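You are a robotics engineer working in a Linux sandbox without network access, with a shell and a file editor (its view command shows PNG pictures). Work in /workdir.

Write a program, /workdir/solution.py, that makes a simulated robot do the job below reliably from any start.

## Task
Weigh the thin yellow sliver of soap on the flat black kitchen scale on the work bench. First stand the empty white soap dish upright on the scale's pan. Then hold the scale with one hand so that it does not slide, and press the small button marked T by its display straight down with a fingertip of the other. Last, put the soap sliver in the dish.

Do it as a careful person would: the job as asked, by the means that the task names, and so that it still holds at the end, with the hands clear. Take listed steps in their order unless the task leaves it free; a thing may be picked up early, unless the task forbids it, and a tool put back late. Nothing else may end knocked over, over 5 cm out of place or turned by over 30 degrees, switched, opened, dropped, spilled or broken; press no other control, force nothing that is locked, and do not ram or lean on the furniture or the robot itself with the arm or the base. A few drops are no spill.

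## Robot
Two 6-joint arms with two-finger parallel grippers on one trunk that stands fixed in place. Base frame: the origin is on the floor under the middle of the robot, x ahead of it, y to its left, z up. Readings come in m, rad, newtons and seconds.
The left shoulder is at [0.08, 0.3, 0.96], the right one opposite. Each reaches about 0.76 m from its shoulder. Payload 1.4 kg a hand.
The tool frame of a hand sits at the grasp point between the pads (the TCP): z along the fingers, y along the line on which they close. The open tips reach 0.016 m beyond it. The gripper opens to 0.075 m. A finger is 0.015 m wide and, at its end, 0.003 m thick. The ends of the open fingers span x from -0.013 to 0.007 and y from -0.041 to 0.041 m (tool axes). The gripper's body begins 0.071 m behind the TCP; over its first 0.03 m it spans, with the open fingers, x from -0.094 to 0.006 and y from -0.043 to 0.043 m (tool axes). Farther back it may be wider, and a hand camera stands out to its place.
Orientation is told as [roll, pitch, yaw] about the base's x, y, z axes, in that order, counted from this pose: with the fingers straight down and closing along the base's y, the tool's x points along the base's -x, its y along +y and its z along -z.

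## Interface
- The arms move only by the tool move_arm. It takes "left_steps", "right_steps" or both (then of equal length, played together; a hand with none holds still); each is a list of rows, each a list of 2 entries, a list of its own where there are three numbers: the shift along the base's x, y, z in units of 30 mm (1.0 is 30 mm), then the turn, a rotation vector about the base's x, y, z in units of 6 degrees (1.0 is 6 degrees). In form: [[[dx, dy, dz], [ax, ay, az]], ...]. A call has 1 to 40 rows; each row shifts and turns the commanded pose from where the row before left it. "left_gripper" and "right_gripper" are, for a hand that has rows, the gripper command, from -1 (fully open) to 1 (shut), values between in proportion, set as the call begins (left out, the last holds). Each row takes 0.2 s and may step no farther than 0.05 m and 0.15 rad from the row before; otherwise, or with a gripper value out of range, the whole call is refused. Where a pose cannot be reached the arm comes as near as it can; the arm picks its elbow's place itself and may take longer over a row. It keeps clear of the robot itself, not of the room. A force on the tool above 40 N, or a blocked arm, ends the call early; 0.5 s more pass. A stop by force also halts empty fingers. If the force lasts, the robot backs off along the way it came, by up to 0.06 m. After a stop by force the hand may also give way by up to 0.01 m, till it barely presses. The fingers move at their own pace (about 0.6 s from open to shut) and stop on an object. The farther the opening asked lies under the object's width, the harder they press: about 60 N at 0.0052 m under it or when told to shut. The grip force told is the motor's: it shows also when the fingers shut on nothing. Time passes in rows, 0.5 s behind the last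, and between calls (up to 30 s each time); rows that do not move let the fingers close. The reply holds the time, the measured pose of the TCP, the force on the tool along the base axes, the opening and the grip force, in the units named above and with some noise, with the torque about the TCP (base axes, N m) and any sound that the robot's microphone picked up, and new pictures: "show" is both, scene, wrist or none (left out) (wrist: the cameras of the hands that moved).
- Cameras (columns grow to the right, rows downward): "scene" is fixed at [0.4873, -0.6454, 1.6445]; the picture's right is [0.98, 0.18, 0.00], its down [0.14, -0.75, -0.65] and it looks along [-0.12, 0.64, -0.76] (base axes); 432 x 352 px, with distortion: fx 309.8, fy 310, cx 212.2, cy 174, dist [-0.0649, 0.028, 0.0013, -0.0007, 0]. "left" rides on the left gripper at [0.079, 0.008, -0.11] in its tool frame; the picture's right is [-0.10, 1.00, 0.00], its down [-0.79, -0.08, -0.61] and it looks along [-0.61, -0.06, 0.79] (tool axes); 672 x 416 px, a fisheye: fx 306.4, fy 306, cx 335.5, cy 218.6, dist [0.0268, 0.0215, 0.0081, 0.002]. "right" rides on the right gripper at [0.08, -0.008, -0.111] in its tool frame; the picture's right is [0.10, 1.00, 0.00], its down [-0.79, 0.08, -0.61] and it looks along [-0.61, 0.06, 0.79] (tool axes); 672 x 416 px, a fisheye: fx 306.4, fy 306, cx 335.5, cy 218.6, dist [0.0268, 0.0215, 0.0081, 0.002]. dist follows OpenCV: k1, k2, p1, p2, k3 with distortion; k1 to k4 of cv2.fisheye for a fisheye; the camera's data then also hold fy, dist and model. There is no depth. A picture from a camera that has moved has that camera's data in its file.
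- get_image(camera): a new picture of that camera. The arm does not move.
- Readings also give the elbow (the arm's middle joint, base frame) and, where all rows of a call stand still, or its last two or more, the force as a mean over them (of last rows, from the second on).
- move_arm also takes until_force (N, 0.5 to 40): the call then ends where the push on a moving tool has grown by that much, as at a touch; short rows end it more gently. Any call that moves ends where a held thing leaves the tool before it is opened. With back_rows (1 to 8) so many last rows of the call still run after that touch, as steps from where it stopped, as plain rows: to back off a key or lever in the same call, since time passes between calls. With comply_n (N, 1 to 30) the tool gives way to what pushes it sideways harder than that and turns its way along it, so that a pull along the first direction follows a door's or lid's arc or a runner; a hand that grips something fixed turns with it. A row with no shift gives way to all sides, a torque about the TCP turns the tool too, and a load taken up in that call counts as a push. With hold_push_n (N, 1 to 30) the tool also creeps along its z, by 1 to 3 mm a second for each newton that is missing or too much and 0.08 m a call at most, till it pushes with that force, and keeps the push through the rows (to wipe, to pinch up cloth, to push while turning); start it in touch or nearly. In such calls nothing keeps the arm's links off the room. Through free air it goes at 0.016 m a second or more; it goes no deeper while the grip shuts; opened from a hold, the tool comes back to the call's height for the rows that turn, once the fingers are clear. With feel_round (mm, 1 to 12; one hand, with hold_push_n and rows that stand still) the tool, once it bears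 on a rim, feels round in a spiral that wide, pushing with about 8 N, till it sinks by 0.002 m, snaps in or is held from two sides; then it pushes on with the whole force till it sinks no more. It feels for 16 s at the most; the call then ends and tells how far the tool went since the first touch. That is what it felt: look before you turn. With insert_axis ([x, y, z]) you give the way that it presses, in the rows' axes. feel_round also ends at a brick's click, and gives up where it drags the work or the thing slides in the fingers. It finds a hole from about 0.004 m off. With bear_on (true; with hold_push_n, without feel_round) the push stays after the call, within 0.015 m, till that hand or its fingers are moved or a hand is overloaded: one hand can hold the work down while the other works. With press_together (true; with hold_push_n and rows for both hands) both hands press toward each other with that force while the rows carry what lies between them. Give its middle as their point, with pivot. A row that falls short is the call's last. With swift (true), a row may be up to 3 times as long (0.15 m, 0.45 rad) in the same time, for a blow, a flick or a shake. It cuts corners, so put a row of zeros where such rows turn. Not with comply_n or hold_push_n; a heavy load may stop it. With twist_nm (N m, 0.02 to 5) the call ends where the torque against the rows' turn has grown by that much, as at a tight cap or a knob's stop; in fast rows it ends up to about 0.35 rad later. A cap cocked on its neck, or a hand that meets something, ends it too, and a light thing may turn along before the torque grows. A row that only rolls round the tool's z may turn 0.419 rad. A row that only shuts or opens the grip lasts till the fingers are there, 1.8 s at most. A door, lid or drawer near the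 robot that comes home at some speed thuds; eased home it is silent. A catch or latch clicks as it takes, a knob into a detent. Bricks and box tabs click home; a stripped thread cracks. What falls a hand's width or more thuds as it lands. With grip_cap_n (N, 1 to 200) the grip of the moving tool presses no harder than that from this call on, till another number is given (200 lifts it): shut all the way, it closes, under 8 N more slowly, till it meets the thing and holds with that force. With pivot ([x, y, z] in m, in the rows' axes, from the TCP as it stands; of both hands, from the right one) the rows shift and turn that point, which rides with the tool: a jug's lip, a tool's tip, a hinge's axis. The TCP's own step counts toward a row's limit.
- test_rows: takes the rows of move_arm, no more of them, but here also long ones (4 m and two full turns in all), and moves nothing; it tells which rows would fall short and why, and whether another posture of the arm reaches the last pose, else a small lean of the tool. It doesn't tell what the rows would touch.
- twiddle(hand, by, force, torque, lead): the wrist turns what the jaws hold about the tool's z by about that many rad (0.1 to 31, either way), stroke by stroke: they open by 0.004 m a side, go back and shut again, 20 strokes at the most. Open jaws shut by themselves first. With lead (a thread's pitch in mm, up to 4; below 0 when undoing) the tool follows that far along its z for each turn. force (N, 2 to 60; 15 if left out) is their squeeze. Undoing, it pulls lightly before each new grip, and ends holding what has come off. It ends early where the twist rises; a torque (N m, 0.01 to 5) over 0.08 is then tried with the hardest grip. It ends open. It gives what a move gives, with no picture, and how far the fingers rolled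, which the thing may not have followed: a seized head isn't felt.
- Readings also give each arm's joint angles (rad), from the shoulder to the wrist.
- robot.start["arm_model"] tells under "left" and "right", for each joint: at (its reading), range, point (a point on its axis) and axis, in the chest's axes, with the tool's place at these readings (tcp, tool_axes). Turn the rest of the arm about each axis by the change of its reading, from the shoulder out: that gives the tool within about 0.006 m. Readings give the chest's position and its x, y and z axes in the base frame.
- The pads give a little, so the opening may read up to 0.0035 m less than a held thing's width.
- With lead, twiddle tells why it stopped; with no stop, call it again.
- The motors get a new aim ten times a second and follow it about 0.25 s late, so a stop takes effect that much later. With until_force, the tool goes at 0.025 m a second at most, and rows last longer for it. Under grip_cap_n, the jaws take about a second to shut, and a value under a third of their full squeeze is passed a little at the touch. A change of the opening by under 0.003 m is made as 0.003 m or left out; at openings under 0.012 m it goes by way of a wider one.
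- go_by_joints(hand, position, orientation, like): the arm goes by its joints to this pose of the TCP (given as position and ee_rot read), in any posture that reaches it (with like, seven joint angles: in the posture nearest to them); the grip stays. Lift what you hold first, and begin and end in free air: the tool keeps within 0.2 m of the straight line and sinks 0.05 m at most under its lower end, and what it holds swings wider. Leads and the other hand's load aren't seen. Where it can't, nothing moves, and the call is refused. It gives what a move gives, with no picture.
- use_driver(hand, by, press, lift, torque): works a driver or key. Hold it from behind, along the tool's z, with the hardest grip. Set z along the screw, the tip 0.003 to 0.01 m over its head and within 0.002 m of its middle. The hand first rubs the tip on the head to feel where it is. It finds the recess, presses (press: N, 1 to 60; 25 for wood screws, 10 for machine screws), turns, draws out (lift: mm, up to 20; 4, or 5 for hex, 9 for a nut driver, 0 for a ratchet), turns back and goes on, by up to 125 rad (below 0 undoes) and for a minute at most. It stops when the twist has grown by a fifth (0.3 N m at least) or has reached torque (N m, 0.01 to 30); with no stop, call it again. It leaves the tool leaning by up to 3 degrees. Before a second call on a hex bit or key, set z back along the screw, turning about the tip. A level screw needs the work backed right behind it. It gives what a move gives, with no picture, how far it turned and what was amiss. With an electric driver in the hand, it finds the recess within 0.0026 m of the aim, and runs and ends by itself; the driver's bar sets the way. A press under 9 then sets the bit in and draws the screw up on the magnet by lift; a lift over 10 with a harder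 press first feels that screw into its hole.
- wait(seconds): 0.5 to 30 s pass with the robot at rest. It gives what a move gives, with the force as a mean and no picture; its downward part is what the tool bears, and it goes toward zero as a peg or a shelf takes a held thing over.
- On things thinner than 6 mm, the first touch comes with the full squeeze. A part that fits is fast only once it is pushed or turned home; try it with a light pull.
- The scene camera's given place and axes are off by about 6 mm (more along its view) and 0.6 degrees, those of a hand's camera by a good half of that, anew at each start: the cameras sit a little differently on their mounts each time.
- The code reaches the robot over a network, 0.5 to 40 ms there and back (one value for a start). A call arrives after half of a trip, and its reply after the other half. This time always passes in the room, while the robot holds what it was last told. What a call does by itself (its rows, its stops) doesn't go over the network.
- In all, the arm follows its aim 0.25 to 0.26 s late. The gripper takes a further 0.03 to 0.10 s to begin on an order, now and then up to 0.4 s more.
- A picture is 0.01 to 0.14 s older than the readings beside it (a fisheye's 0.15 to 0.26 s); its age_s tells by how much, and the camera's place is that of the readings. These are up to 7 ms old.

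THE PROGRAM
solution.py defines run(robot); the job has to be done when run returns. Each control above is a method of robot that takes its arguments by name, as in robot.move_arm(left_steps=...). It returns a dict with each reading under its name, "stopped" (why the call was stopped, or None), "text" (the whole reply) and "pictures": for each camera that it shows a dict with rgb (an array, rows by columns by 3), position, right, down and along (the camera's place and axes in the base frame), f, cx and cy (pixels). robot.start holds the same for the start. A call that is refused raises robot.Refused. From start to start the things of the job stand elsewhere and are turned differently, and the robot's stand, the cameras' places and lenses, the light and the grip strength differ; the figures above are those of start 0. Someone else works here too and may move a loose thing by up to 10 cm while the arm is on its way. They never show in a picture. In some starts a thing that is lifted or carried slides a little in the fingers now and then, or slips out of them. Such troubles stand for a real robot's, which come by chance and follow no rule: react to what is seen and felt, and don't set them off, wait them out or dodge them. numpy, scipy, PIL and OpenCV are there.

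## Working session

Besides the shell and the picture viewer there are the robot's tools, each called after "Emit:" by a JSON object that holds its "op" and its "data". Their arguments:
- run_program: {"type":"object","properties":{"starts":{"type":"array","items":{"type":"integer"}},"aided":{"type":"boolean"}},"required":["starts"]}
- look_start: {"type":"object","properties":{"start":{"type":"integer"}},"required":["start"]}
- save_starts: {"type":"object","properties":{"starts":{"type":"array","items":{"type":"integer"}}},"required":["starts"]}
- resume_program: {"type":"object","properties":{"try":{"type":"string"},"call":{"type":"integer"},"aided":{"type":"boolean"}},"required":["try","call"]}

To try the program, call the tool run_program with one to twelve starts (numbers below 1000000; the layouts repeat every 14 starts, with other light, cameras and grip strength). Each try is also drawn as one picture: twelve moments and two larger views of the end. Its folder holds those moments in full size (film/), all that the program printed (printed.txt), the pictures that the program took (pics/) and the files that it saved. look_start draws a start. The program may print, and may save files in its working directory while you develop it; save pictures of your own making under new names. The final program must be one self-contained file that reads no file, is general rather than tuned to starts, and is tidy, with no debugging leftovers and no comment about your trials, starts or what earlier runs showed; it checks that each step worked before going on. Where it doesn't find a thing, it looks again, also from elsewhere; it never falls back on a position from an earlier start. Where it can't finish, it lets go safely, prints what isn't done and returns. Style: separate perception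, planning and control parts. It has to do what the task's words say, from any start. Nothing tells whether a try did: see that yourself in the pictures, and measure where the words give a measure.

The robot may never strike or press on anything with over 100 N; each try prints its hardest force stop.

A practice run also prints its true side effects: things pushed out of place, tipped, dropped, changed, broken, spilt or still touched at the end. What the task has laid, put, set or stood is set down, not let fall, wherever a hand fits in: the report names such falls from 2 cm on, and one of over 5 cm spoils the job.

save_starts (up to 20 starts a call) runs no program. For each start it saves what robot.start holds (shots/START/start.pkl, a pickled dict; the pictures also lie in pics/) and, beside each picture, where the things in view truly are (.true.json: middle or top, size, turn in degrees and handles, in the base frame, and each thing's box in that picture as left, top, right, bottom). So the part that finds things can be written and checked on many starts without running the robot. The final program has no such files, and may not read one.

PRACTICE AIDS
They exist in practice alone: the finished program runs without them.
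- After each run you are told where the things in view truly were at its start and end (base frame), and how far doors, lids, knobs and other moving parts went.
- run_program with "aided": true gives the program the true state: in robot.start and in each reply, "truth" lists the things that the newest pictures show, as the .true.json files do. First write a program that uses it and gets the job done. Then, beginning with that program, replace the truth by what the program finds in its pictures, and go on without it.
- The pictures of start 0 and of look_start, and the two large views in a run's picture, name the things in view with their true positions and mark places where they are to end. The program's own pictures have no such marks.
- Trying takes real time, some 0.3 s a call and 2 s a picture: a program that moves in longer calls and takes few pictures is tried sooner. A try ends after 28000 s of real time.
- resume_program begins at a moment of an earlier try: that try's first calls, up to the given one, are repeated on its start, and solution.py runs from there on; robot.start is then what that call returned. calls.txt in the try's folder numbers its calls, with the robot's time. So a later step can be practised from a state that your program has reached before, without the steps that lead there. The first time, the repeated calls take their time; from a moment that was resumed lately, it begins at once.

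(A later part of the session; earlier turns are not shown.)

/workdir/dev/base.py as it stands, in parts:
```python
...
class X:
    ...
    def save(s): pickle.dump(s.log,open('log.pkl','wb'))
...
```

Emit:
{"op": "run_program", "data": {"starts": [1407,1408,1409,1410,1411,1412,1413]}}

```text
start 1407: the program ran to its end; ended at 145 s after 97 calls; force stops 0; side effects: none; picture: runs/019_start1407/film.png
truly, at the start (base frame, m): soap dish middle [0.362, 0.23, 0.883], turned -161.0 degrees; kitchen scale pan top [0.488, -0.02, 0.878], turned -90.0 degrees; kitchen scale middle [0.47, -0.02, 0.869], turned -90.0 degrees; kitchen scale tare button middle [0.384, -0.075, 0.879], slid to -0.0 (shut 0.0, open 0.002); soap sliver middle [0.42, -0.251, 0.866], turned -115.0 degrees; soap dish top [0.362, 0.23, 0.865], turned -161.0 degrees; folded glasses middle [0.61, 0.39, 0.881], turned -98.0 degrees; measuring jug middle [0.65, 0.2, 0.932], turned -170.0 degrees; gum shield middle [0.713, 0.306, 0.867], turned 110.0 degrees; silver bangle middle [0.72, 0.4, 0.865], turned 90.0 degrees; ultrasonic start button middle [0.797, 0.32, 0.91], slid to -0.0 (shut 0.0, open 0.003); rechargeable battery middle [0.6, -0.17, 0.885], turned 90.0 degrees; rechargeable battery middle [0.62, -0.22, 0.885], turned 90.0 degrees; rechargeable battery middle [0.62, -0.02, 0.885], turned 90.0 degrees; carbon monoxide alarm middle [0.651, -0.331, 0.899], turned -100.0 degrees; rechargeable battery middle [0.62, -0.12, 0.885], turned 90.0 degrees
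truly, at the end (base frame, m): soap dish middle [0.49, -0.021, 0.901], turned -150.0 degrees; kitchen scale pan top [0.488, -0.02, 0.878], turned -90.0 degrees; kitchen scale middle [0.47, -0.02, 0.869], turned -90.0 degrees; kitchen scale tare button middle [0.384, -0.075, 0.879], slid to -0.0 (shut 0.0, open 0.002); soap sliver middle [0.493, -0.019, 0.888], turned -150.0 degrees; soap dish top [0.49, -0.021, 0.883], turned -150.0 degrees; folded glasses middle [0.61, 0.39, 0.881], turned -98.0 degrees; refill pot middle [0.63, -0.46, 0.9], turned 90.0 degrees; travel pot middle [0.61, -0.545, 0.892], turned 90.0 degrees; carbon monoxide alarm middle [0.651, -0.331, 0.899], turned -100.0 degrees
truly, parts that move: kitchen scale tare button slides from 0 (shut) to 2 (open) mm: -0 at the start, -0 to 2 on the way, -0 at the end; ultrasonic start button slides from 0 (shut) to 3 (open) mm: -0 at the start, -0 to -0 on the way, -0 at the end; dental drawer slides from 0 (shut) to 350 (open) mm: 0 at the start, 0 to 0 on the way, 0 at the end; alarm test button slides from 0 (shut) to 3 (open) mm: -0 at the start, -0 to -0 on the way, -0 at the end; alarm battery contact slides from 0 (shut) to 2 (open) mm: -0 at the start, -0 to -0 on the way, -0 at the end; alarm battery cover turns from 0 (shut) to 165 (open) degrees: 165 at the start, 165 to 165 on the way, 165 at the end
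Done: the soap lies in the dish on the tared scale.

start 1408: the program ran to its end; ended at 141 s after 87 calls; force stops 0; side effects: none; picture: runs/019_start1408/film.png
truly, at the start (base frame, m): soap dish middle [0.509, 0.152, 0.883], turned -2.0 degrees; kitchen scale pan top [0.588, -0.02, 0.878], turned -90.0 degrees; kitchen scale middle [0.57, -0.02, 0.869], turned -90.0 degrees; kitchen scale tare button middle [0.484, -0.075, 0.879], slid to -0.0 (shut 0.0, open 0.002); soap sliver middle [0.529, -0.185, 0.866], turned -22.0 degrees; soap dish top [0.509, 0.152, 0.865], turned -2.0 degrees; folded glasses middle [0.71, 0.39, 0.881], turned -98.0 degrees; rechargeable battery middle [0.7, -0.17, 0.885], turned 90.0 degrees; rechargeable battery middle [0.72, -0.22, 0.885], turned 90.0 degrees; carbon monoxide alarm middle [0.751, -0.331, 0.899], turned -100.0 degrees; alarm test button middle [0.753, -0.312, 0.937], slid to -0.0 (shut 0.0, open 0.003); refill pot middle [0.73, -0.46, 0.9], turned 90.0 degrees; rechargeable battery middle [0.72, -0.12, 0.885], turned 90.0 degrees; measuring jug middle [0.75, 0.2, 0.932], turned -170.0 degrees; rechargeable battery middle [0.7, -0.07, 0.885], turned 90.0 degrees; travel pot middle [0.71, -0.545, 0.892], turned 90.0 degrees
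truly, at the end (base frame, m): soap dish middle [0.609, 0.0, 0.901], turned 21.0 degrees; kitchen scale pan top [0.588, -0.02, 0.878], turned -90.0 degrees; kitchen scale middle [0.57, -0.02, 0.869], turned -90.0 degrees; kitchen scale tare button middle [0.484, -0.075, 0.879], slid to -0.0 (shut 0.0, open 0.002); soap sliver middle [0.605, -0.001, 0.888], turned 23.0 degrees; soap dish top [0.609, 0.0, 0.883], turned 21.0 degrees
truly, parts that move: kitchen scale tare button slides from 0 (shut) to 2 (open) mm: -0 at the start, -0 to 2 on the way, -0 at the end; alarm test button slides from 0 (shut) to 3 (open) mm: -0 at the start, -0 to -0 on the way, -0 at the end; dental drawer slides from 0 (shut) to 350 (open) mm: 0 at the start, 0 to 0 on the way, 0 at the end; alarm battery contact slides from 0 (shut) to 2 (open) mm: -0 at the start, -0 to -0 on the way, -0 at the end; alarm battery cover turns from 0 (shut) to 165 (open) degrees: 165 at the start, 165 to 165 on the way, 165 at the end; tester probe arm turns from 0 (shut) to 105 (open) degrees: 100 at the start, 100 to 100 on the way, 100 at the end; steriliser button slides from 0 (shut) to 3 (open) mm: -0 at the start, -0 to -0 on the way, -0 at the end
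Done: the soap lies in the dish on the tared scale.

start 1409: the program ran to its end; ended at 143 s after 92 calls; force stops 0; side effects: none; picture: runs/019_start1409/film.png
truly, at the start (base frame, m): soap dish middle [0.458, 0.232, 0.883], turned -23.0 degrees; kitchen scale pan top [0.503, -0.071, 0.878], turned -78.0 degrees; kitchen scale middle [0.485, -0.075, 0.869], turned -78.0 degrees; kitchen scale tare button middle [0.413, -0.147, 0.879], slid to -0.0 (shut 0.0, open 0.002); soap sliver middle [0.46, -0.292, 0.866], turned -106.0 degrees; soap dish top [0.458, 0.232, 0.865], turned -23.0 degrees; rechargeable battery middle [0.65, -0.22, 0.885], turned 90.0 degrees; rechargeable battery middle [0.67, -0.27, 0.885], turned 90.0 degrees; rechargeable battery middle [0.67, -0.17, 0.885], turned 90.0 degrees; rechargeable battery middle [0.65, -0.12, 0.885], turned 90.0 degrees; carbon monoxide alarm middle [0.701, -0.381, 0.899], turned -100.0 degrees; alarm test button middle [0.703, -0.362, 0.937], slid to -0.0 (shut 0.0, open 0.003); folded glasses middle [0.66, 0.34, 0.881], turned -98.0 degrees; refill pot middle [0.68, -0.51, 0.9], turned 90.0 degrees; rechargeable battery middle [0.67, -0.07, 0.885], turned 90.0 degrees; dental drawer middle [0.532, -0.05, 0.665], slid to 0.0 (shut 0.0, open 0.35)
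truly, at the end (base frame, m): soap dish middle [0.505, -0.075, 0.901], turned 22.0 degrees; kitchen scale pan top [0.503, -0.071, 0.878], turned -78.0 degrees; kitchen scale middle [0.485, -0.075, 0.869], turned -78.0 degrees; kitchen scale tare button middle [0.413, -0.147, 0.879], slid to -0.0 (shut 0.0, open 0.002); soap sliver middle [0.505, -0.074, 0.888], turned -157.0 degrees; soap dish top [0.505, -0.075, 0.883], turned 22.0 degrees; folded glasses middle [0.66, 0.34, 0.881], turned -98.0 degrees
truly, parts that move: kitchen scale tare button slides from 0 (shut) to 2 (open) mm: -0 at the start, -0 to 2 on the way, -0 at the end; alarm test button slides from 0 (shut) to 3 (open) mm: -0 at the start, -0 to -0 on the way, -0 at the end; dental drawer slides from 0 (shut) to 350 (open) mm: 0 at the start, 0 to 0 on the way, 0 at the end; ultrasonic start button slides from 0 (shut) to 3 (open) mm: -0 at the start, -0 to -0 on the way, -0 at the end; alarm battery contact slides from 0 (shut) to 2 (open) mm: -0 at the start, -0 to -0 on the way, -0 at the end; alarm battery cover turns from 0 (shut) to 165 (open) degrees: 165 at the start, 165 to 165 on the way, 165 at the end
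Done: the soap lies in the dish on the tared scale.

start 1410: the program ran to its end; ended at 176 s after 112 calls; force stops 0; side effects: none; picture: runs/019_start1410/film.png
truly, at the start (base frame, m): soap dish middle [0.507, 0.18, 0.883], turned -62.0 degrees; kitchen scale pan top [0.555, -0.017, 0.878], turned -77.0 degrees; kitchen scale middle [0.537, -0.021, 0.869], turned -77.0 degrees; kitchen scale tare button middle [0.466, -0.094, 0.879], slid to -0.0 (shut 0.0, open 0.002); soap sliver middle [0.519, -0.181, 0.866], turned -132.0 degrees; soap dish top [0.507, 0.18, 0.865], turned -62.0 degrees; folded glasses middle [0.71, 0.39, 0.881], turned -98.0 degrees; rechargeable battery middle [0.7, -0.17, 0.885], turned 90.0 degrees; rechargeable battery middle [0.72, -0.22, 0.885], turned 90.0 degrees; carbon monoxide alarm middle [0.751, -0.331, 0.899], turned -100.0 degrees; alarm test button middle [0.753, -0.312, 0.937], slid to -0.0 (shut 0.0, open 0.003); refill pot middle [0.73, -0.46, 0.9], turned 90.0 degrees; rechargeable battery middle [0.72, -0.12, 0.885], turned 90.0 degrees; measuring jug middle [0.75, 0.2, 0.932], turned -170.0 degrees; rechargeable battery middle [0.7, -0.07, 0.885], turned 90.0 degrees; travel pot middle [0.71, -0.545, 0.892], turned 90.0 degrees
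truly, at the end (base frame, m): soap dish middle [0.557, -0.019, 0.901], turned -148.0 degrees; kitchen scale pan top [0.555, -0.017, 0.878], turned -77.0 degrees; kitchen scale middle [0.537, -0.021, 0.869], turned -77.0 degrees; kitchen scale tare button middle [0.466, -0.094, 0.879], slid to -0.0 (shut 0.0, open 0.002); soap sliver middle [0.561, -0.017, 0.888], turned -146.0 degrees; soap dish top [0.557, -0.019, 0.883], turned -148.0 degrees
truly, parts that move: kitchen scale tare button slides from 0 (shut) to 2 (open) mm: -0 at the start, -0 to 2 on the way, -0 at the end; alarm test button slides from 0 (shut) to 3 (open) mm: -0 at the start, -0 to -0 on the way, -0 at the end; dental drawer slides from 0 (shut) to 350 (open) mm: 0 at the start, 0 to 0 on the way, 0 at the end; alarm battery contact slides from 0 (shut) to 2 (open) mm: -0 at the start, -0 to -0 on the way, -0 at the end; alarm battery cover turns from 0 (shut) to 165 (open) degrees: 165 at the start, 165 to 165 on the way, 165 at the end
Trouble: stopped in row 5 (right hand): the held thing left the tool; the commanded pose is now the measured one
Done: the soap lies in the dish on the tared scale.

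start 1411: the program ran to its end; ended at 247 s after 163 calls; force stops 0; side effects: none; picture: runs/019_start1411/film.png
truly, at the start (base frame, m): soap dish middle [0.5, 0.258, 0.883], turned 4.0 degrees; kitchen scale pan top [0.491, -0.016, 0.878], turned -85.0 degrees; kitchen scale middle [0.473, -0.018, 0.869], turned -85.0 degrees; kitchen scale tare button middle [0.392, -0.081, 0.879], slid to -0.0 (shut 0.0, open 0.002); soap sliver middle [0.556, -0.245, 0.866], turned 58.0 degrees; soap dish top [0.5, 0.258, 0.865], turned 4.0 degrees; folded glasses middle [0.66, 0.39, 0.881], turned -98.0 degrees; rechargeable battery middle [0.65, -0.17, 0.885], turned 90.0 degrees; rechargeable battery middle [0.67, -0.22, 0.885], turned 90.0 degrees; carbon monoxide alarm middle [0.701, -0.331, 0.899], turned -100.0 degrees; alarm test button middle [0.703, -0.312, 0.937], slid to -0.0 (shut 0.0, open 0.003); rechargeable battery middle [0.67, -0.12, 0.885], turned 90.0 degrees; refill pot middle [0.68, -0.46, 0.9], turned 90.0 degrees; measuring jug middle [0.7, 0.2, 0.932], turned -170.0 degrees; rechargeable battery middle [0.65, -0.07, 0.885], turned 90.0 degrees; travel pot middle [0.66, -0.545, 0.892], turned 90.0 degrees
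truly, at the end (base frame, m): soap dish middle [0.493, -0.015, 0.901], turned 35.0 degrees; kitchen scale pan top [0.491, -0.016, 0.878], turned -85.0 degrees; kitchen scale middle [0.473, -0.018, 0.869], turned -85.0 degrees; kitchen scale tare button middle [0.392, -0.081, 0.879], slid to -0.0 (shut 0.0, open 0.002); soap sliver middle [0.493, -0.014, 0.888], turned 37.0 degrees; soap dish top [0.493, -0.015, 0.883], turned 35.0 degrees; folded glasses middle [0.66, 0.39, 0.881], turned -98.0 degrees
truly, parts that move: kitchen scale tare button slides from 0 (shut) to 2 (open) mm: -0 at the start, -0 to 2 on the way, -0 at the end; alarm test button slides from 0 (shut) to 3 (open) mm: -0 at the start, -0 to -0 on the way, -0 at the end; ultrasonic start button slides from 0 (shut) to 3 (open) mm: -0 at the start, -0 to -0 on the way, -0 at the end; dental drawer slides from 0 (shut) to 350 (open) mm: 0 at the start, 0 to 0 on the way, 0 at the end; alarm battery contact slides from 0 (shut) to 2 (open) mm: -0 at the start, -0 to -0 on the way, -0 at the end; alarm battery cover turns from 0 (shut) to 165 (open) degrees: 165 at the start, 165 to 165 on the way, 165 at the end; teal toothbrush button slides from 0 (shut) to 3 (open) mm: -0 at the start, -0 to -0 on the way, -0 at the end; tester probe arm turns from 0 (shut) to 105 (open) degrees: 100 at the start, 100 to 100 on the way, 100 at the end
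Trouble: the scale or the dish was moved
Trouble: stopped in row 6 (right hand): the held thing left the tool; the commanded pose is now the measured one
Trouble: stopped in row 9 (right hand): the held thing left the tool; the commanded pose is now the measured one
Done: the soap lies in the dish on the tared scale.

start 1412: the program ran to its end; ended at 140 s after 83 calls; force stops 0; side effects: none; picture: runs/019_start1412/film.png
truly, at the start (base frame, m): soap dish middle [0.464, 0.206, 0.883], turned 7.0 degrees; kitchen scale pan top [0.588, -0.02, 0.878], turned -90.0 degrees; kitchen scale middle [0.57, -0.02, 0.869], turned -90.0 degrees; kitchen scale tare button middle [0.484, -0.075, 0.879], slid to -0.0 (shut 0.0, open 0.002); soap sliver middle [0.425, -0.257, 0.866], turned -139.0 degrees; soap dish top [0.464, 0.206, 0.865], turned 7.0 degrees; folded glasses middle [0.71, 0.39, 0.881], turned -98.0 degrees; measuring jug middle [0.75, 0.2, 0.932], turned -170.0 degrees; dental drawer middle [0.582, 0.0, 0.665], slid to 0.0 (shut 0.0, open 0.35); rechargeable battery middle [0.7, -0.17, 0.885], turned 90.0 degrees; rechargeable battery middle [0.72, -0.22, 0.885], turned 90.0 degrees; pegs drawer middle [0.582, 0.62, 0.665], slid to 0.0 (shut 0.0, open 0.35); silver bangle middle [0.82, 0.4, 0.865], turned 90.0 degrees; carbon monoxide alarm middle [0.751, -0.331, 0.899], turned -100.0 degrees
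truly, at the end (base frame, m): soap dish middle [0.591, -0.021, 0.901], turned 25.0 degrees; kitchen scale pan top [0.588, -0.02, 0.878], turned -90.0 degrees; kitchen scale middle [0.57, -0.02, 0.869], turned -90.0 degrees; kitchen scale tare button middle [0.484, -0.075, 0.879], slid to -0.0 (shut 0.0, open 0.002); soap sliver middle [0.588, -0.02, 0.888], turned -156.0 degrees; soap dish top [0.591, -0.021, 0.883], turned 25.0 degrees
truly, parts that move: kitchen scale tare button slides from 0 (shut) to 2 (open) mm: -0 at the start, -0 to 2 on the way, -0 at the end; dental drawer slides from 0 (shut) to 350 (open) mm: 0 at the start, 0 to 0 on the way, 0 at the end; pegs drawer slides from 0 (shut) to 350 (open) mm: 0 at the start, 0 to 0 on the way, 0 at the end; alarm test button slides from 0 (shut) to 3 (open) mm: -0 at the start, -0 to -0 on the way, -0 at the end
Done: the soap lies in the dish on the tared scale.

start 1413: the program ran to its end; ended at 140 s after 84 calls; force stops 0; side effects: none; picture: runs/019_start1413/film.png
truly, at the start (base frame, m): soap dish middle [0.445, 0.207, 0.883], turned 138.0 degrees; kitchen scale pan top [0.588, -0.07, 0.878], turned -90.0 degrees; kitchen scale middle [0.57, -0.07, 0.869], turned -90.0 degrees; kitchen scale tare button middle [0.484, -0.125, 0.879], slid to -0.0 (shut 0.0, open 0.002); soap sliver middle [0.453, -0.283, 0.866], turned 164.0 degrees; soap dish top [0.445, 0.207, 0.865], turned 138.0 degrees; rechargeable battery middle [0.7, -0.22, 0.885], turned 90.0 degrees; rechargeable battery middle [0.72, -0.27, 0.885], turned 90.0 degrees; rechargeable battery middle [0.72, -0.17, 0.885], turned 90.0 degrees; rechargeable battery middle [0.7, -0.12, 0.885], turned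 90.0 degrees; carbon monoxide alarm middle [0.751, -0.381, 0.899], turned -100.0 degrees; alarm test button middle [0.753, -0.362, 0.937], slid to -0.0 (shut 0.0, open 0.003); dental drawer middle [0.582, -0.05, 0.665], slid to 0.0 (shut 0.0, open 0.35); refill pot middle [0.73, -0.51, 0.9], turned 90.0 degrees; folded glasses middle [0.71, 0.34, 0.881], turned -98.0 degrees; rechargeable battery middle [0.72, -0.07, 0.885], turned 90.0 degrees
truly, at the end (base frame, m): soap dish middle [0.567, -0.057, 0.901], turned 28.0 degrees; kitchen scale pan top [0.588, -0.07, 0.878], turned -90.0 degrees; kitchen scale middle [0.57, -0.07, 0.869], turned -90.0 degrees; kitchen scale tare button middle [0.484, -0.125, 0.879], slid to -0.0 (shut 0.0, open 0.002); soap sliver middle [0.564, -0.058, 0.888], turned -149.0 degrees; soap dish top [0.567, -0.057, 0.883], turned 28.0 degrees
truly, parts that move: kitchen scale tare button slides from 0 (shut) to 2 (open) mm: -0 at the start, -0 to 2 on the way, -0 at the end; alarm test button slides from 0 (shut) to 3 (open) mm: -0 at the start, -0 to -0 on the way, -0 at the end; dental drawer slides from 0 (shut) to 350 (open) mm: 0 at the start, 0 to 0 on the way, 0 at the end; ultrasonic start button slides from 0 (shut) to 3 (open) mm: -0 at the start, -0 to -0 on the way, -0 at the end; alarm battery contact slides from 0 (shut) to 2 (open) mm: -0 at the start, -0 to -0 on the way, -0 at the end; alarm battery cover turns from 0 (shut) to 165 (open) degrees: 165 at the start, 165 to 165 on the way, 165 at the end; tester probe arm turns from 0 (shut) to 105 (open) degrees: 100 at the start, 100 to 100 on the way, 100 at the end
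Done: the soap lies in the dish on the tared scale.
```

View /workdir/runs/019_start1411/film.png

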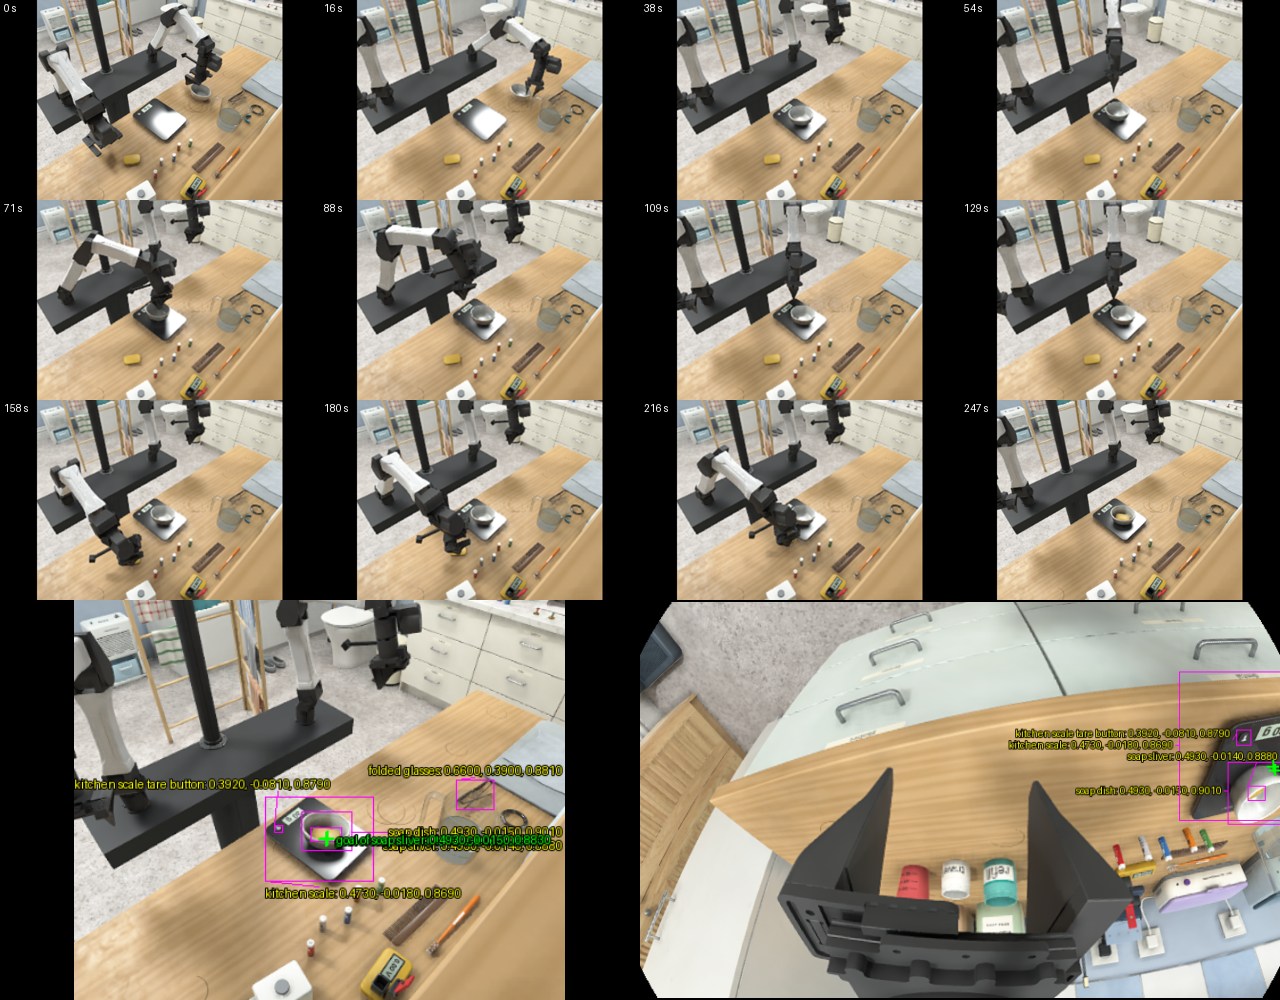

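View /workdir/runs/019_start1408/film.png

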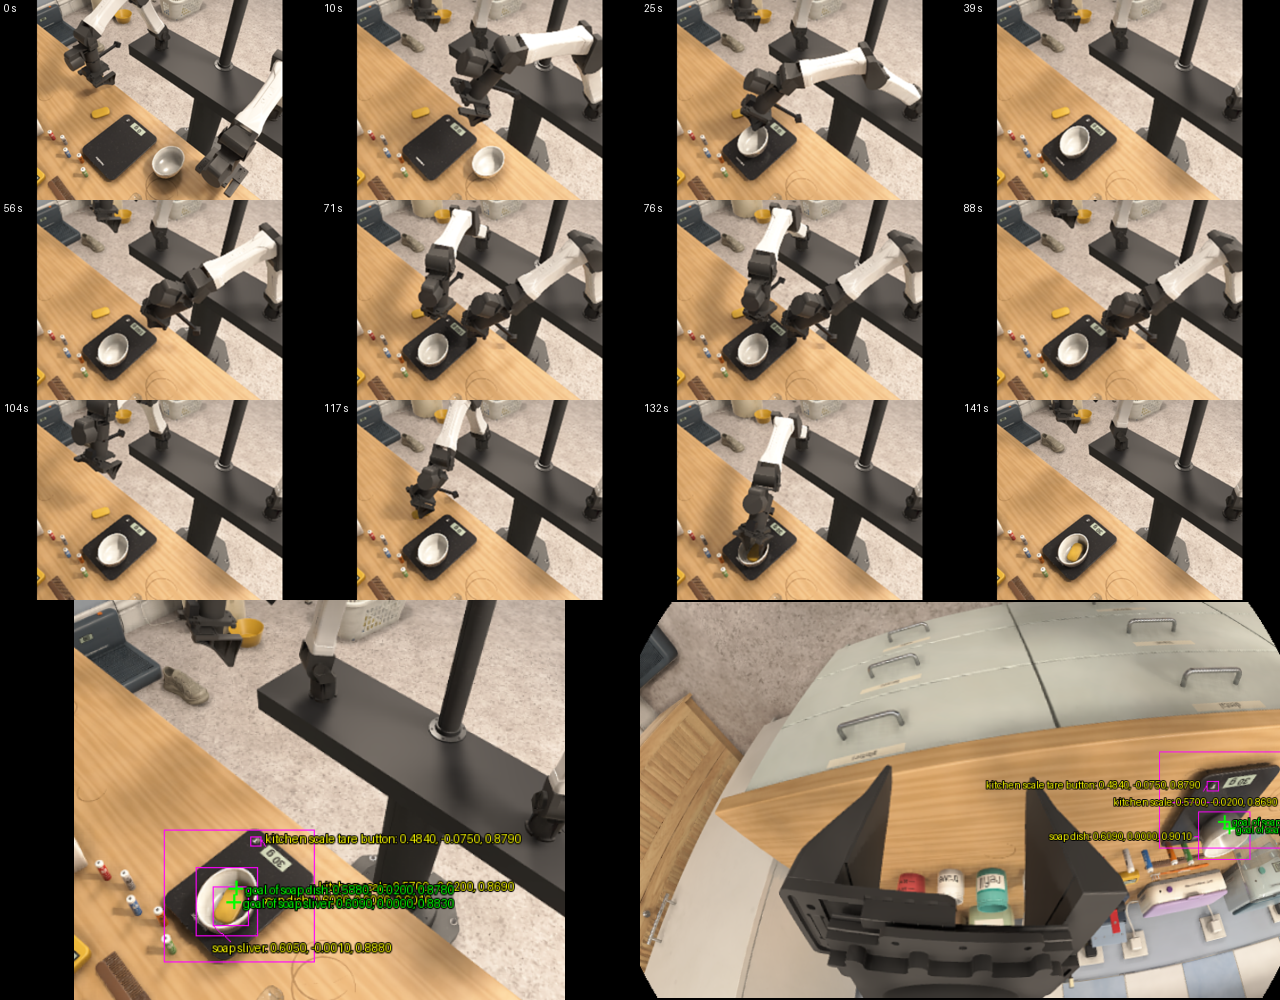

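```bash
cd /workdir; for s in 1410 1411; do echo == $s; cat runs/019_start$s/printed.txt; done; head -c 3000 runs/019_start1410/calls.txt; ls runs/019_start1410 runs/019_start1410/film; ls runs/019_start1410/pics | wc -l
```

```text
== 1410
Trouble: stopped in row 5 (right hand): the held thing left the tool; the commanded pose is now the measured one
Done: the soap lies in the dish on the tared scale.
== 1411
Trouble: the scale or the dish was moved
Trouble: stopped in row 6 (right hand): the held thing left the tool; the commanded pose is now the measured one
Trouble: stopped in row 9 (right hand): the held thing left the tool; the commanded pose is now the measured one
Done: the soap lies in the dish on the tared scale.
1 3.6 s move_arm
2 3.7 s get_image
3 7.8 s move_arm
4 7.8 s get_image
5 10.3 s move_arm
6 10.4 s get_image
7 14.5 s move_arm
8 14.5 s get_image
9 16.3 s move_arm
10 17.2 s move_arm
11 17.9 s move_arm
12 18.7 s move_arm
13 20.0 s move_arm
14 21.5 s move_arm
15 22.6 s move_arm
16 22.6 s get_image
17 28.7 s move_arm
18 29.7 s move_arm
19 29.7 s get_image
20 31.0 s move_arm
21 31.8 s move_arm
22 32.5 s move_arm
23 33.2 s move_arm
24 34.0 s move_arm
25 34.9 s move_arm
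26 36.2 s move_arm
27 38.2 s move_arm
28 43.8 s move_arm
29 48.2 s move_arm
30 48.2 s get_image
31 53.0 s move_arm
32 57.6 s move_arm
33 57.6 s get_image
34 60.0 s move_arm
35 60.0 s get_image
36 63.2 s move_arm
37 63.9 s move_arm
38 64.7 s move_arm
39 65.4 s move_arm
40 66.1 s move_arm
41 66.8 s move_arm
42 67.6 s move_arm
43 69.1 s move_arm
44 73.7 s move_arm
45 73.8 s get_image
46 75.3 s move_arm
47 76.3 s move_arm
48 77.2 s move_arm
49 77.9 s move_arm
50 78.7 s move_arm
51 79.4 s move_arm
52 80.1 s move_arm
53 80.9 s move_arm
54 81.6 s move_arm
55 82.3 s move_arm
56 83.9 s move_arm
57 84.8 s move_arm
58 86.3 s move_arm
59 91.3 s move_arm
60 92.3 s move_arm
61 94.1 s move_arm
62 99.3 s move_arm
63 103.8 s move_arm
64 103.9 s get_image
65 106.5 s move_arm
66 106.5 s get_image
67 109.8 s move_arm
68 109.8 s get_image
69 111.5 s move_arm
70 112.2 s move_arm
71 113.0 s move_arm
72 113.7 s move_arm
73 114.5 s move_arm
74 115.2 s move_arm
75 116.1 s move_arm
76 119.2 s move_arm
77 122.3 s move_arm
78 123.5 s move_arm
79 125.4 s move_arm
80 129.4 s move_arm
81 133.8 s move_arm
82 133.8 s get_image
83 136.2 s move_arm
84 136.3 s get_image
85 139.6 s move_arm
86 139.6 s get_image
87 141.3 s move_arm
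88 142.0 s move_arm
89 142.7 s move_arm
90 143.5 s move_arm
91 144.2 s move_arm
92 144.9 s move_arm
93 145.9 s move_arm
94 149.0 s move_arm
95 150.6 s move_arm
96 151.3 s move_arm
97 151.3 s get_image
98 155.6 s move_arm
99 156.3 s move_arm
100 156.4 s get_image
101 158.6 s move_arm
102 160.4 s move_arm
103 161.2 s move_arm
104 162.5 s move_arm
105 164.5 s move_arm
106 166.9 s move_arm
107 166.9 s get_image
108 169.0 s move_arm
109 169.1 s get_image
110 171.1 s move_arm
111 171.1 s get_image
112 175.5 s move_arm
runs/019_start1410:
calls.txt
film
film.png
pics
printed.txt
solution.py

runs/019_start1410/film:
00_0s.png
01_10s.png
02_29s.png
03_44s.png
04_60s.png
05_74s.png
06_91s.png
07_106s.png
08_119s.png
09_136s.png
10_160s.png
11_176s.png
48
```

```bash
cd /workdir; ls runs/019_start1408/pics | tail -12; ls runs/019_start1413/pics | tail -12; cat dev/parts/p5_*.py
```

```text
073_right.json
073_right.png
076_right.json
076_right.png
078_right.json
078_right.png
091_right.json
091_right.png
095_right.json
095_right.png
104_right.json
104_right.png
074_right.json
074_right.png
077_right.json
077_right.png
079_right.json
079_right.png
092_right.json
092_right.png
095_right.json
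095_right.png
103_right.json
103_right.png
# ======================================================================================
# The job: its steps, the check after each of them, and what to do when one fails
# ======================================================================================

class Trouble(Exception):
    """A step did not work out."""


MISHAPS = (Trouble, NoWay, Stopped, np.linalg.LinAlgError)
VIEW_DISTANCE = {Scale: 0.27, Dish: 0.22, Soap: 0.22}
GRIP_WIDTH = {Dish: (0.002, 0.016), Soap: (0.030, 0.050)}
GRIP_FORCE = {Dish: 200, Soap: 18}
HOLD_FORCE = 9.0
DRAG_FORCE = 3.0
PRESS_FORCES = (7, 10, 14, 19, 25, 32)


class Job:
    MOST_STEPS = 16

    def __init__(self, robot):
        chains = {hand: Chain(robot.start, hand) for hand in HANDS}
        readings = {hand: Reading.of(robot.start, hand, chains[hand]) for hand in HANDS}
        pictures = {hand: Picture(hand, robot.start["pictures"][hand], readings) for hand in HANDS}
        self.world = World(chains, pictures)
        self.planner = Planner(self.world)
        self.arms = Arms(robot, self.world, self.planner)
        self.uncalibrated = [hand for hand in HANDS if not self.world.calibrate_mount(pictures[hand])]
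        self.picture = None  # the one in which a thing was last seen
        self.taken_from = {}  # by hand: its pose when it took what it holds
        self.stood = self.pressed = self.tared = False

    # ---- looking

    def see(self, picture, thing):
        """Look for a thing around its known place; tells how far it has moved, or None where it is not seen."""
        sighting = self.world.sight(picture, thing)
        if sighting is None:
            return None
        self.picture = picture
        return self.world.accept(sighting)

    def confirm(self, picture, thing):
        """See a thing in a picture, or else with the scene camera; tells how far it has moved."""
        moved = self.see(picture, thing)
        if moved is None:
            moved = self.see(self.arms.picture("scene"), thing)
        if moved is None:
            raise Trouble(f"the {thing.name} is not where it was")
        return moved

    def look(self, hand, thing):
        """See a thing from near by, if need be from several sides; tells whether it was there."""
        for veer in (0.0, 0.0, 0.5, -0.5):
            self.visit(hand, self.planner.view(hand, self.world.pose_of(thing)[:3, 3], VIEW_DISTANCE[thing], veer))
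            moved = self.see(self.arms.picture(hand), thing)
            if moved is not None and moved < 0.04:
                return True
        return False

    def leads(self, thing):
        """Goes through all ways of spotting a thing, and yields whenever it has a likely place for it."""
        if self.world.knows(thing):
            yield
        self.park(*HANDS)
        yield from self.world.spot(self.arms.picture("scene"), thing, 2)
        for hand, point in self.planner.search_points():
            self.visit(hand, self.planner.view(hand, point, 0.3))
            yield from self.world.spot(self.arms.picture(hand), thing, 1)

    def find(self, thing, hand=None):
        """Have a close look at a thing, wherever it is, with a given hand or the nearer one; tells which."""
        in_vain = []
        for _ in self.leads(thing):
            point = self.world.pose_of(thing)[:3, 3]
            if all(np.linalg.norm(point - other) > 0.04 for other in in_vain):
                chosen = hand or self.planner.nearer_hand(point)
                if self.look(chosen, thing):
                    return chosen
                in_vain.append(point)
            self.world.forget(thing)
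        raise Trouble(f"the {thing.name} was not found")

    def reads_zero(self, hand):
        """Whether the display shows zero, from the last picture or else from better places."""
        zero = self.world.display_is_zero(self.picture)
        for veer in (0.0, -0.4, 0.4):
            if zero is None:
                self.visit(hand, self.planner.view(hand, place(self.world.pose_of(Scale), Scale.display), 0.22, veer))
                if self.see(self.arms.picture(hand), Scale) is not None:
                    zero = self.world.display_is_zero(self.picture)
        if zero is None:
            raise Trouble("the display could not be read")
        return zero

    # ---- moving and handling

    def park(self, *hands):
        goals = {hand: self.planner.parked(hand) for hand in hands}
        goals = {hand: goal for hand, goal in goals.items()
                 if np.linalg.norm(difference(self.arms.pose(hand), goal)[0]) > 0.05}
        if goals:
            self.arms.transit(goals)

    def visit(self, hand, goal, opening=FULL_OPENING):
        """Take an empty hand to a pose, with the other one out of its way."""
        self.park(other_hand(hand))
        self.arms.transit({hand: goal}, **fingers(hand, opening))

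    def hover(self, hand, thing, plan, opening):
        """Bring the fingers over the pose that `plan` gives, and see the thing from there; tells that pose."""
        for _ in range(4):
            goal = plan(hand)
            on_thing = inverse(self.world.pose_of(thing)) @ goal
            self.visit(hand, self.planner.lifted(hand, goal, Planner.HOVER), opening)
            moved = self.see(self.arms.picture(hand), thing)
            if moved is None:
                self.find(thing, hand)
            elif moved < 0.008:
                return self.world.pose_of(thing) @ on_thing
        raise Trouble(f"the {thing.name} was not seen under the fingers")

    def take(self, hand, thing, plan):
        """Grip a thing and lift it a little."""
        grip = self.hover(hand, thing, plan, OPENING[thing])
        above = shifted(grip, UP * 0.007 * (thing is Soap))
        self.arms.straight(hand, above, 0.008)
        if self.arms.settle(hand, above, 0.002, 3) > 0.007:
            raise Trouble(f"the fingers did not get down around the {thing.name}")
        if thing is Soap:
            self.arms.touch_down(hand, 0.014)
            self.arms.relax(hand)
        low, high = GRIP_WIDTH[thing]
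        if not low < self.arms.grip(hand, 0.0, GRIP_FORCE[thing]) < high:
            raise Trouble(f"the fingers did not close on the {thing.name}")
        self.taken_from[hand] = self.arms.pose(hand)
        self.world.pick_up(hand, thing, self.arms.pose(hand), grip)
        lifted = self.planner.lifted(hand, self.arms.pose(hand), 0.028)
        self.arms.straight(hand, lifted, 0.007)
        self.arms.settle(hand, lifted, 0.004, 2)
        self.check_load(hand)

    def holds(self, hand):
        return hand in self.world.held and self.arms.readings[hand].opening > GRIP_WIDTH[self.world.held[hand][0]][0]

    def check_load(self, hand):
        """Make sure that the hand still has its thing, and see how it lies in the fingers; gives the picture."""
        if not self.holds(hand):
            raise Trouble(f"the {self.world.held[hand][0].name} slipped out")
        picture = self.arms.picture(hand)
        self.world.refit_held(picture)
        return picture

    def carry(self, hand, goal):
        self.arms.follow({hand: self.planner.carriage(hand, self.arms.pose(hand), goal)})
        self.arms.settle(hand, goal, 0.003, 2)
        return self.check_load(hand)

    def bring(self, hand, target, plan):
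        """Carry what a hand holds to the pose that `plan` gives, till the thing it goes to is seen there."""
        for _ in range(4):
            if self.confirm(self.carry(hand, plan(hand)), target) < 0.01:
                return
        raise Trouble(f"the {target.name} was not seen under the load")

    def release(self, hand, margin):
        """Let go of a thing where it is, and draw the fingers up out of it."""
        self.world.put_down(hand, self.arms.pose(hand))
        self.arms.grip(hand, self.arms.readings[hand].opening + margin)
        self.arms.lift(hand, 0.055)

    def set_down(self, hand, goal):
        """Lower what a hand holds till it bears on something, and let go of it."""
        self.arms.straight(hand, shifted(goal, UP * 0.008), 0.006)
        if not self.arms.touch_down(hand, 0.04):
            raise Trouble("nothing was felt under the load")
        self.arms.relax(hand)
        self.release(hand, 0.016)

    def touch(self, hand, thing, goal):
        """Bring a fingertip down on a thing."""
        above = shifted(goal, UP * 0.010)
        self.arms.straight(hand, above, 0.008)
        self.arms.settle(hand, above, 0.0015, 3)
        if not self.arms.touch_down(hand, 0.020):
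            raise Trouble(f"the {hand} fingertip did not meet the {thing.name}")

    def clear_hands(self):
        """Put back what is held, and take both hands up and away."""
        for hand in HANDS:
            if self.holds(hand):
                self.carry(hand, self.planner.lifted(hand, self.taken_from[hand], 0.028))
                self.set_down(hand, self.taken_from[hand])
            elif hand in self.world.held:
                self.release(hand, 0.0)
            elif self.arms.pose(hand)[2, 3] < self.world.bench + 0.08:
                self.arms.relax(hand)
                self.arms.grip(hand, self.arms.readings[hand].opening + 0.012)
        for hand in sorted(HANDS, key=lambda hand: tilt_of(self.arms.pose(hand)), reverse=True):
            self.park(hand)

    def withdraw(self):
        for _ in range(3):
            try:
                return self.clear_hands()
            except MISHAPS as mishap:
                print("While withdrawing:", mishap)

    # ---- the steps

    def survey(self):
        self.park(*HANDS)
        for hand in self.uncalibrated:
            self.world.calibrate_mount(self.arms.picture(hand))
        picture = self.arms.picture("scene")
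        for thing in (Scale, Dish, Soap):
            next(self.world.spot(picture, thing, 1), None)

    def stand_dish(self):
        hand = self.find(Dish)
        self.find(Scale, hand)
        self.take(hand, Dish, self.planner.dish_grip)
        self.bring(hand, Scale, self.planner.over_pan)
        self.set_down(hand, self.planner.standing(hand))

    def tare(self):
        presser = self.planner.presser()
        holder = other_hand(presser)
        self.hold_scale(holder)
        self.press_button(presser)
        self.park(presser)
        self.arms.relax(holder)
        self.arms.lift(holder, 0.04)
        self.pressed = True

    def hold_scale(self, hand):
        self.find(Scale, hand)
        self.visit(hand, self.planner.lifted(hand, self.planner.holding(hand), 0.07), 0.0)
        picture = self.arms.picture(hand)
        dish = self.world.sight(picture, Dish)
        if (self.see(picture, Scale) or 0.0) > 0.012 or dish and dish.astray > 0.025:
            raise Trouble("the scale or the dish was moved")
        hold = self.planner.holding(hand)
        self.touch(hand, Scale, hold)
        self.arms.push(hand, hold, HOLD_FORCE)
        astray = place(self.arms.pose(hand), FINGERTIP) - place(hold, FINGERTIP)
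        if np.linalg.norm(astray) > 0.014 or self.arms.readings[hand].force[2] < HOLD_FORCE / 2:
            raise Trouble("the holding hand does not bear on the scale")

    def press_button(self, hand):
        """Press harder and harder till the button clicks; the display tells afterwards whether it worked."""
        press = self.planner.pressing(hand)
        on_scale = inverse(self.world.pose_of(Scale)) @ press
        self.arms.transit({hand: self.planner.lifted(hand, press, 0.035)}, **fingers(hand, 0.0))
        if self.confirm(self.arms.picture(hand), Scale) > 0.012:
            raise Trouble("the scale was moved")
        press, clicks = self.world.pose_of(Scale) @ on_scale, self.arms.clicks
        self.touch(hand, Scale, press)
        for force in PRESS_FORCES:
            self.arms.push(hand, press, force)
            if self.arms.clicks > clicks:
                break
        self.arms.relax(hand)
        self.arms.lift(hand, 0.035)

    def lay_soap(self):
        hand = self.find(Soap)
        if self.world.soap_within_rim():
            raise Trouble("the soap lies in the dish, but no weight was seen for it")
        if not self.planner.can_grip_soap(hand):
            return self.draw_soap_clear(hand)
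        self.take(hand, Soap, self.planner.soap_grip)
        self.bring(hand, Dish, self.planner.over_dish)
        if not self.dish_stands():
            raise Trouble("the dish was moved from its place on the pan")
        goal = self.planner.laying(hand)
        self.arms.straight(hand, shifted(goal, UP * 0.03), 0.006)
        self.arms.settle(hand, shifted(goal, UP * 0.03), 0.0015, 2)
        self.arms.straight(hand, goal, 0.006)
        if self.arms.pose(hand)[2, 3] > goal[2, 3] + 0.002:
            self.arms.straight(hand, goal, 0.005)
        self.release(hand, LETTING_GO)

    def draw_soap_clear(self, hand):
        """Slide the soap with a fingertip toward a place where the fingers fit around it."""
        goal = self.hover(hand, Soap, self.planner.dragging, 0.0)
        shift = 0.035 * self.planner.way_out(hand)
        self.touch(hand, Soap, goal)
        self.arms.push(hand, goal, DRAG_FORCE)
        self.arms.straight(hand, shifted(self.arms.pose(hand), shift), 0.004)
        self.arms.relax(hand)
        self.arms.lift(hand, 0.04)
        self.world.assume(Soap, shifted(self.world.pose_of(Soap), shift), 0.02)

    # ---- the whole

    def dish_stands(self):
        """Whether the dish stands at the pan's middle; once T is pressed, wholly on the pan will do."""
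        return self.world.dish_on_pan(0.038 if self.pressed else 0.022)

    def due_step(self):
        """Look at the scale, the dish and the display, and tell which step is due; None where all is done."""
        if not self.world.knows(Scale):
            self.find(Scale)
        hand = self.planner.presser()
        self.find(Scale, hand)
        if not self.world.knows(Dish) or self.see(self.picture, Dish) is None:
            self.find(Dish)
        filled = self.world.soap_in_dish(self.picture)
        self.stood = self.dish_stands()
        if not self.stood:
            if not filled and not self.world.on_scale(Soap):
                self.pressed = self.tared = False
            return self.stand_dish
        if not self.tared:
            self.tared = self.pressed and self.reads_zero(hand)
        if not self.tared:
            return self.tare
        return None if filled and not self.reads_zero(hand) else self.lay_soap

    def run(self):
        planned = [self.survey, self.stand_dish]
        for _ in range(self.MOST_STEPS):
            try:
                step = planned.pop(0) if planned else self.due_step()
                if step is None:
                    self.withdraw()
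                    print("Done: the soap lies in the dish on the tared scale.")
                    return
                step()
            except MISHAPS as mishap:
                print("Trouble:", mishap)
                self.withdraw()
        self.withdraw()
        steps = {"stand the dish on the pan": self.stood, "hold the scale and press T": self.tared,
                 "put the soap in the dish": False}
        print("Not done:", "; ".join(name for name, done in steps.items() if not done))


def run(robot):
    Job(robot).run()
```

```bash
cd /workdir; python3 - <<'E'
from PIL import Image
ims=[Image.open(p).convert('RGB') for p in ['runs/019_start1408/pics/104_right.png','runs/019_start1413/pics/103_right.png']]
import glob
for s in (1410,1411):
    ims.append(Image.open(sorted(glob.glob(f'runs/019_start{s}/pics/*_right.png'))[-1]).convert('RGB'))
W=Image.new('RGB',(1344,832))
for i,im in enumerate(ims): W.paste(im,((i%2)*672,(i//2)*416))
W.save('/tmp/endviews.png')
E
grep -n "def dish_on_pan" -A16 solution.py; ls runs/019_start1408/pics | grep png | tr '\n' ' '
```

```text
655:    def dish_on_pan(self, within):
656-        dish = self.relative(Dish, Scale)
657-        return self.on_scale(Dish) and tilt_of(dish) < 0.05 and np.abs(dish[:3, 3] - Scale.pan).max() < within
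658-
659-    def soap_within_rim(self):
660-        return self.knows(Dish) and np.linalg.norm(self.relative(Soap, Dish)[:2, 3] / Dish.half) < 0.8
661-
662-    def footings(self, thing, spot):
663-        """The ways in which a thing may be raised and lean at an (x, y, yaw), the likeliest first."""
664-        if thing is Scale or not self.knows(Scale):
665-            return [pose()]
666-        here = inverse(self.pose_of(Scale)) @ upright(*spot[:2], self.bench, spot[2])
667-        gaps = ((here[:3, 3] - Scale.edge) * Scale.normals).sum(1)
668-        gap, outward = gaps.max(), Scale.normals[gaps.argmax()] @ here[:3, :3]
669-        reach = (thing.rings[0] @ outward).max()
670-        lean = np.arctan2(1.1 * Scale.height, reach + np.clip(gap, 0, reach))
671-        ways = [(gap, pose(UP * Scale.height)), (reach - gap, pose()),
000_left.png 000_right.png 000_scene.png 002_scene.png 004_left.png 007_left.png 009_left.png 016_left.png 019_left.png 031_right.png 035_left.png 038_left.png 050_right.png 073_right.png 076_right.png 078_right.png 091_right.png 095_right.png 104_right.png 
```

View /tmp/endviews.png

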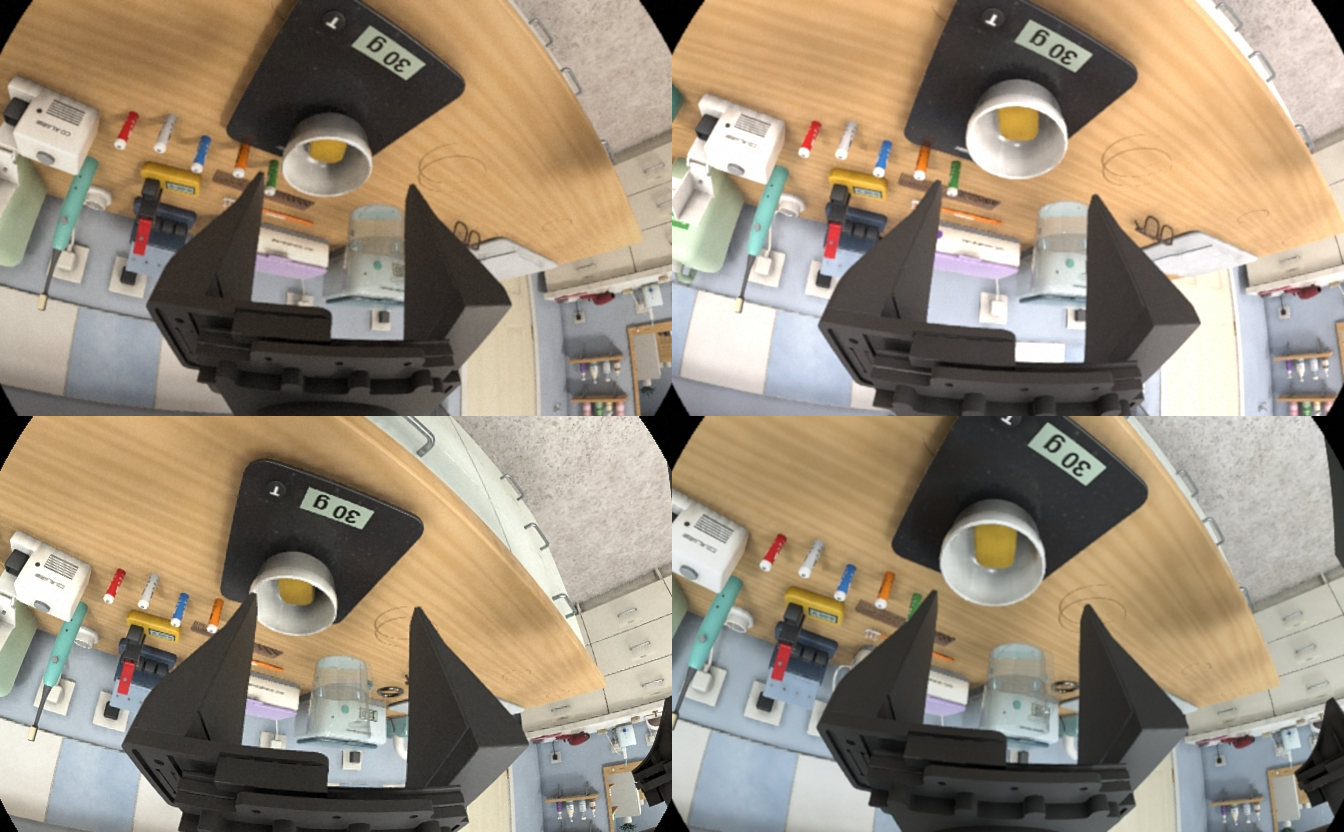

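```bash
cd /workdir; ls runs/019_start1413/pics | grep png | tr '\n' ' '; python3 - <<'E'
from PIL import Image, ImageDraw
import glob
def pick(s):
    fs=sorted(glob.glob(f'runs/019_start{s}/pics/*.png'))
    fs=[f for f in fs if 28<=int(f.split('/')[-1][:3])<=52]
    return fs[:4]
W=Image.new('RGB',(4*448,2*277))
for r,s in enumerate((1408,1413)):
    for c,f in enumerate(pick(s)):
        im=Image.open(f).convert('RGB').resize((448,277))
        ImageDraw.Draw(im).text((4,4),f'{s} '+f.split('/')[-1],fill=(255,0,0))
        W.paste(im,(c*448,r*277))
W.save('/tmp/mid.png')
W=Image.new('RGB',(4*448,2*277))
fs=[f for f in sorted(glob.glob('runs/019_start1410/pics/*_right.png'))][-10:-6]+[f for f in sorted(glob.glob('runs/019_start1411/pics/*_right.png'))][-13:-9]
print(sorted(f.split('/')[-1] for f in glob.glob('runs/019_start1410/pics/*.png')))
print(sorted(f.split('/')[-1] for f in glob.glob('runs/019_start1411/pics/*.png')))
E
```

```text
000_left.png 000_right.png 000_scene.png 002_scene.png 004_left.png 007_left.png 010_left.png 016_left.png 020_left.png 032_right.png 037_left.png 039_left.png 053_right.png 074_right.png 077_right.png 079_right.png 092_right.png 095_right.png 103_right.png ['000_left.png', '000_right.png', '000_scene.png', '002_scene.png', '004_left.png', '007_left.png', '009_left.png', '019_left.png', '023_left.png', '036_right.png', '040_left.png', '043_left.png', '055_right.png', '078_right.png', '081_right.png', '083_right.png', '100_right.png', '103_right.png', '105_right.png', '118_right.png', '121_right.png', '129_right.png', '132_right.png', '134_right.png']
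['000_left.png', '000_right.png', '000_scene.png', '002_scene.png', '004_left.png', '007_left.png', '009_left.png', '014_left.png', '018_left.png', '030_right.png', '034_left.png', '037_left.png', '041_right.png', '044_right.png', '046_right.png', '048_right.png', '055_right.png', '058_right.png', '071_right.png', '075_left.png', '077_left.png', '089_right.png', '110_right.png', '112_right.png', '115_right.png', '128_right.png', '135_right.png', '137_right.png', '140_right.png', '154_right.png', '161_right.png', '163_right.png', '165_right.png', '177_right.png', '182_right.png', '191_right.png']
```

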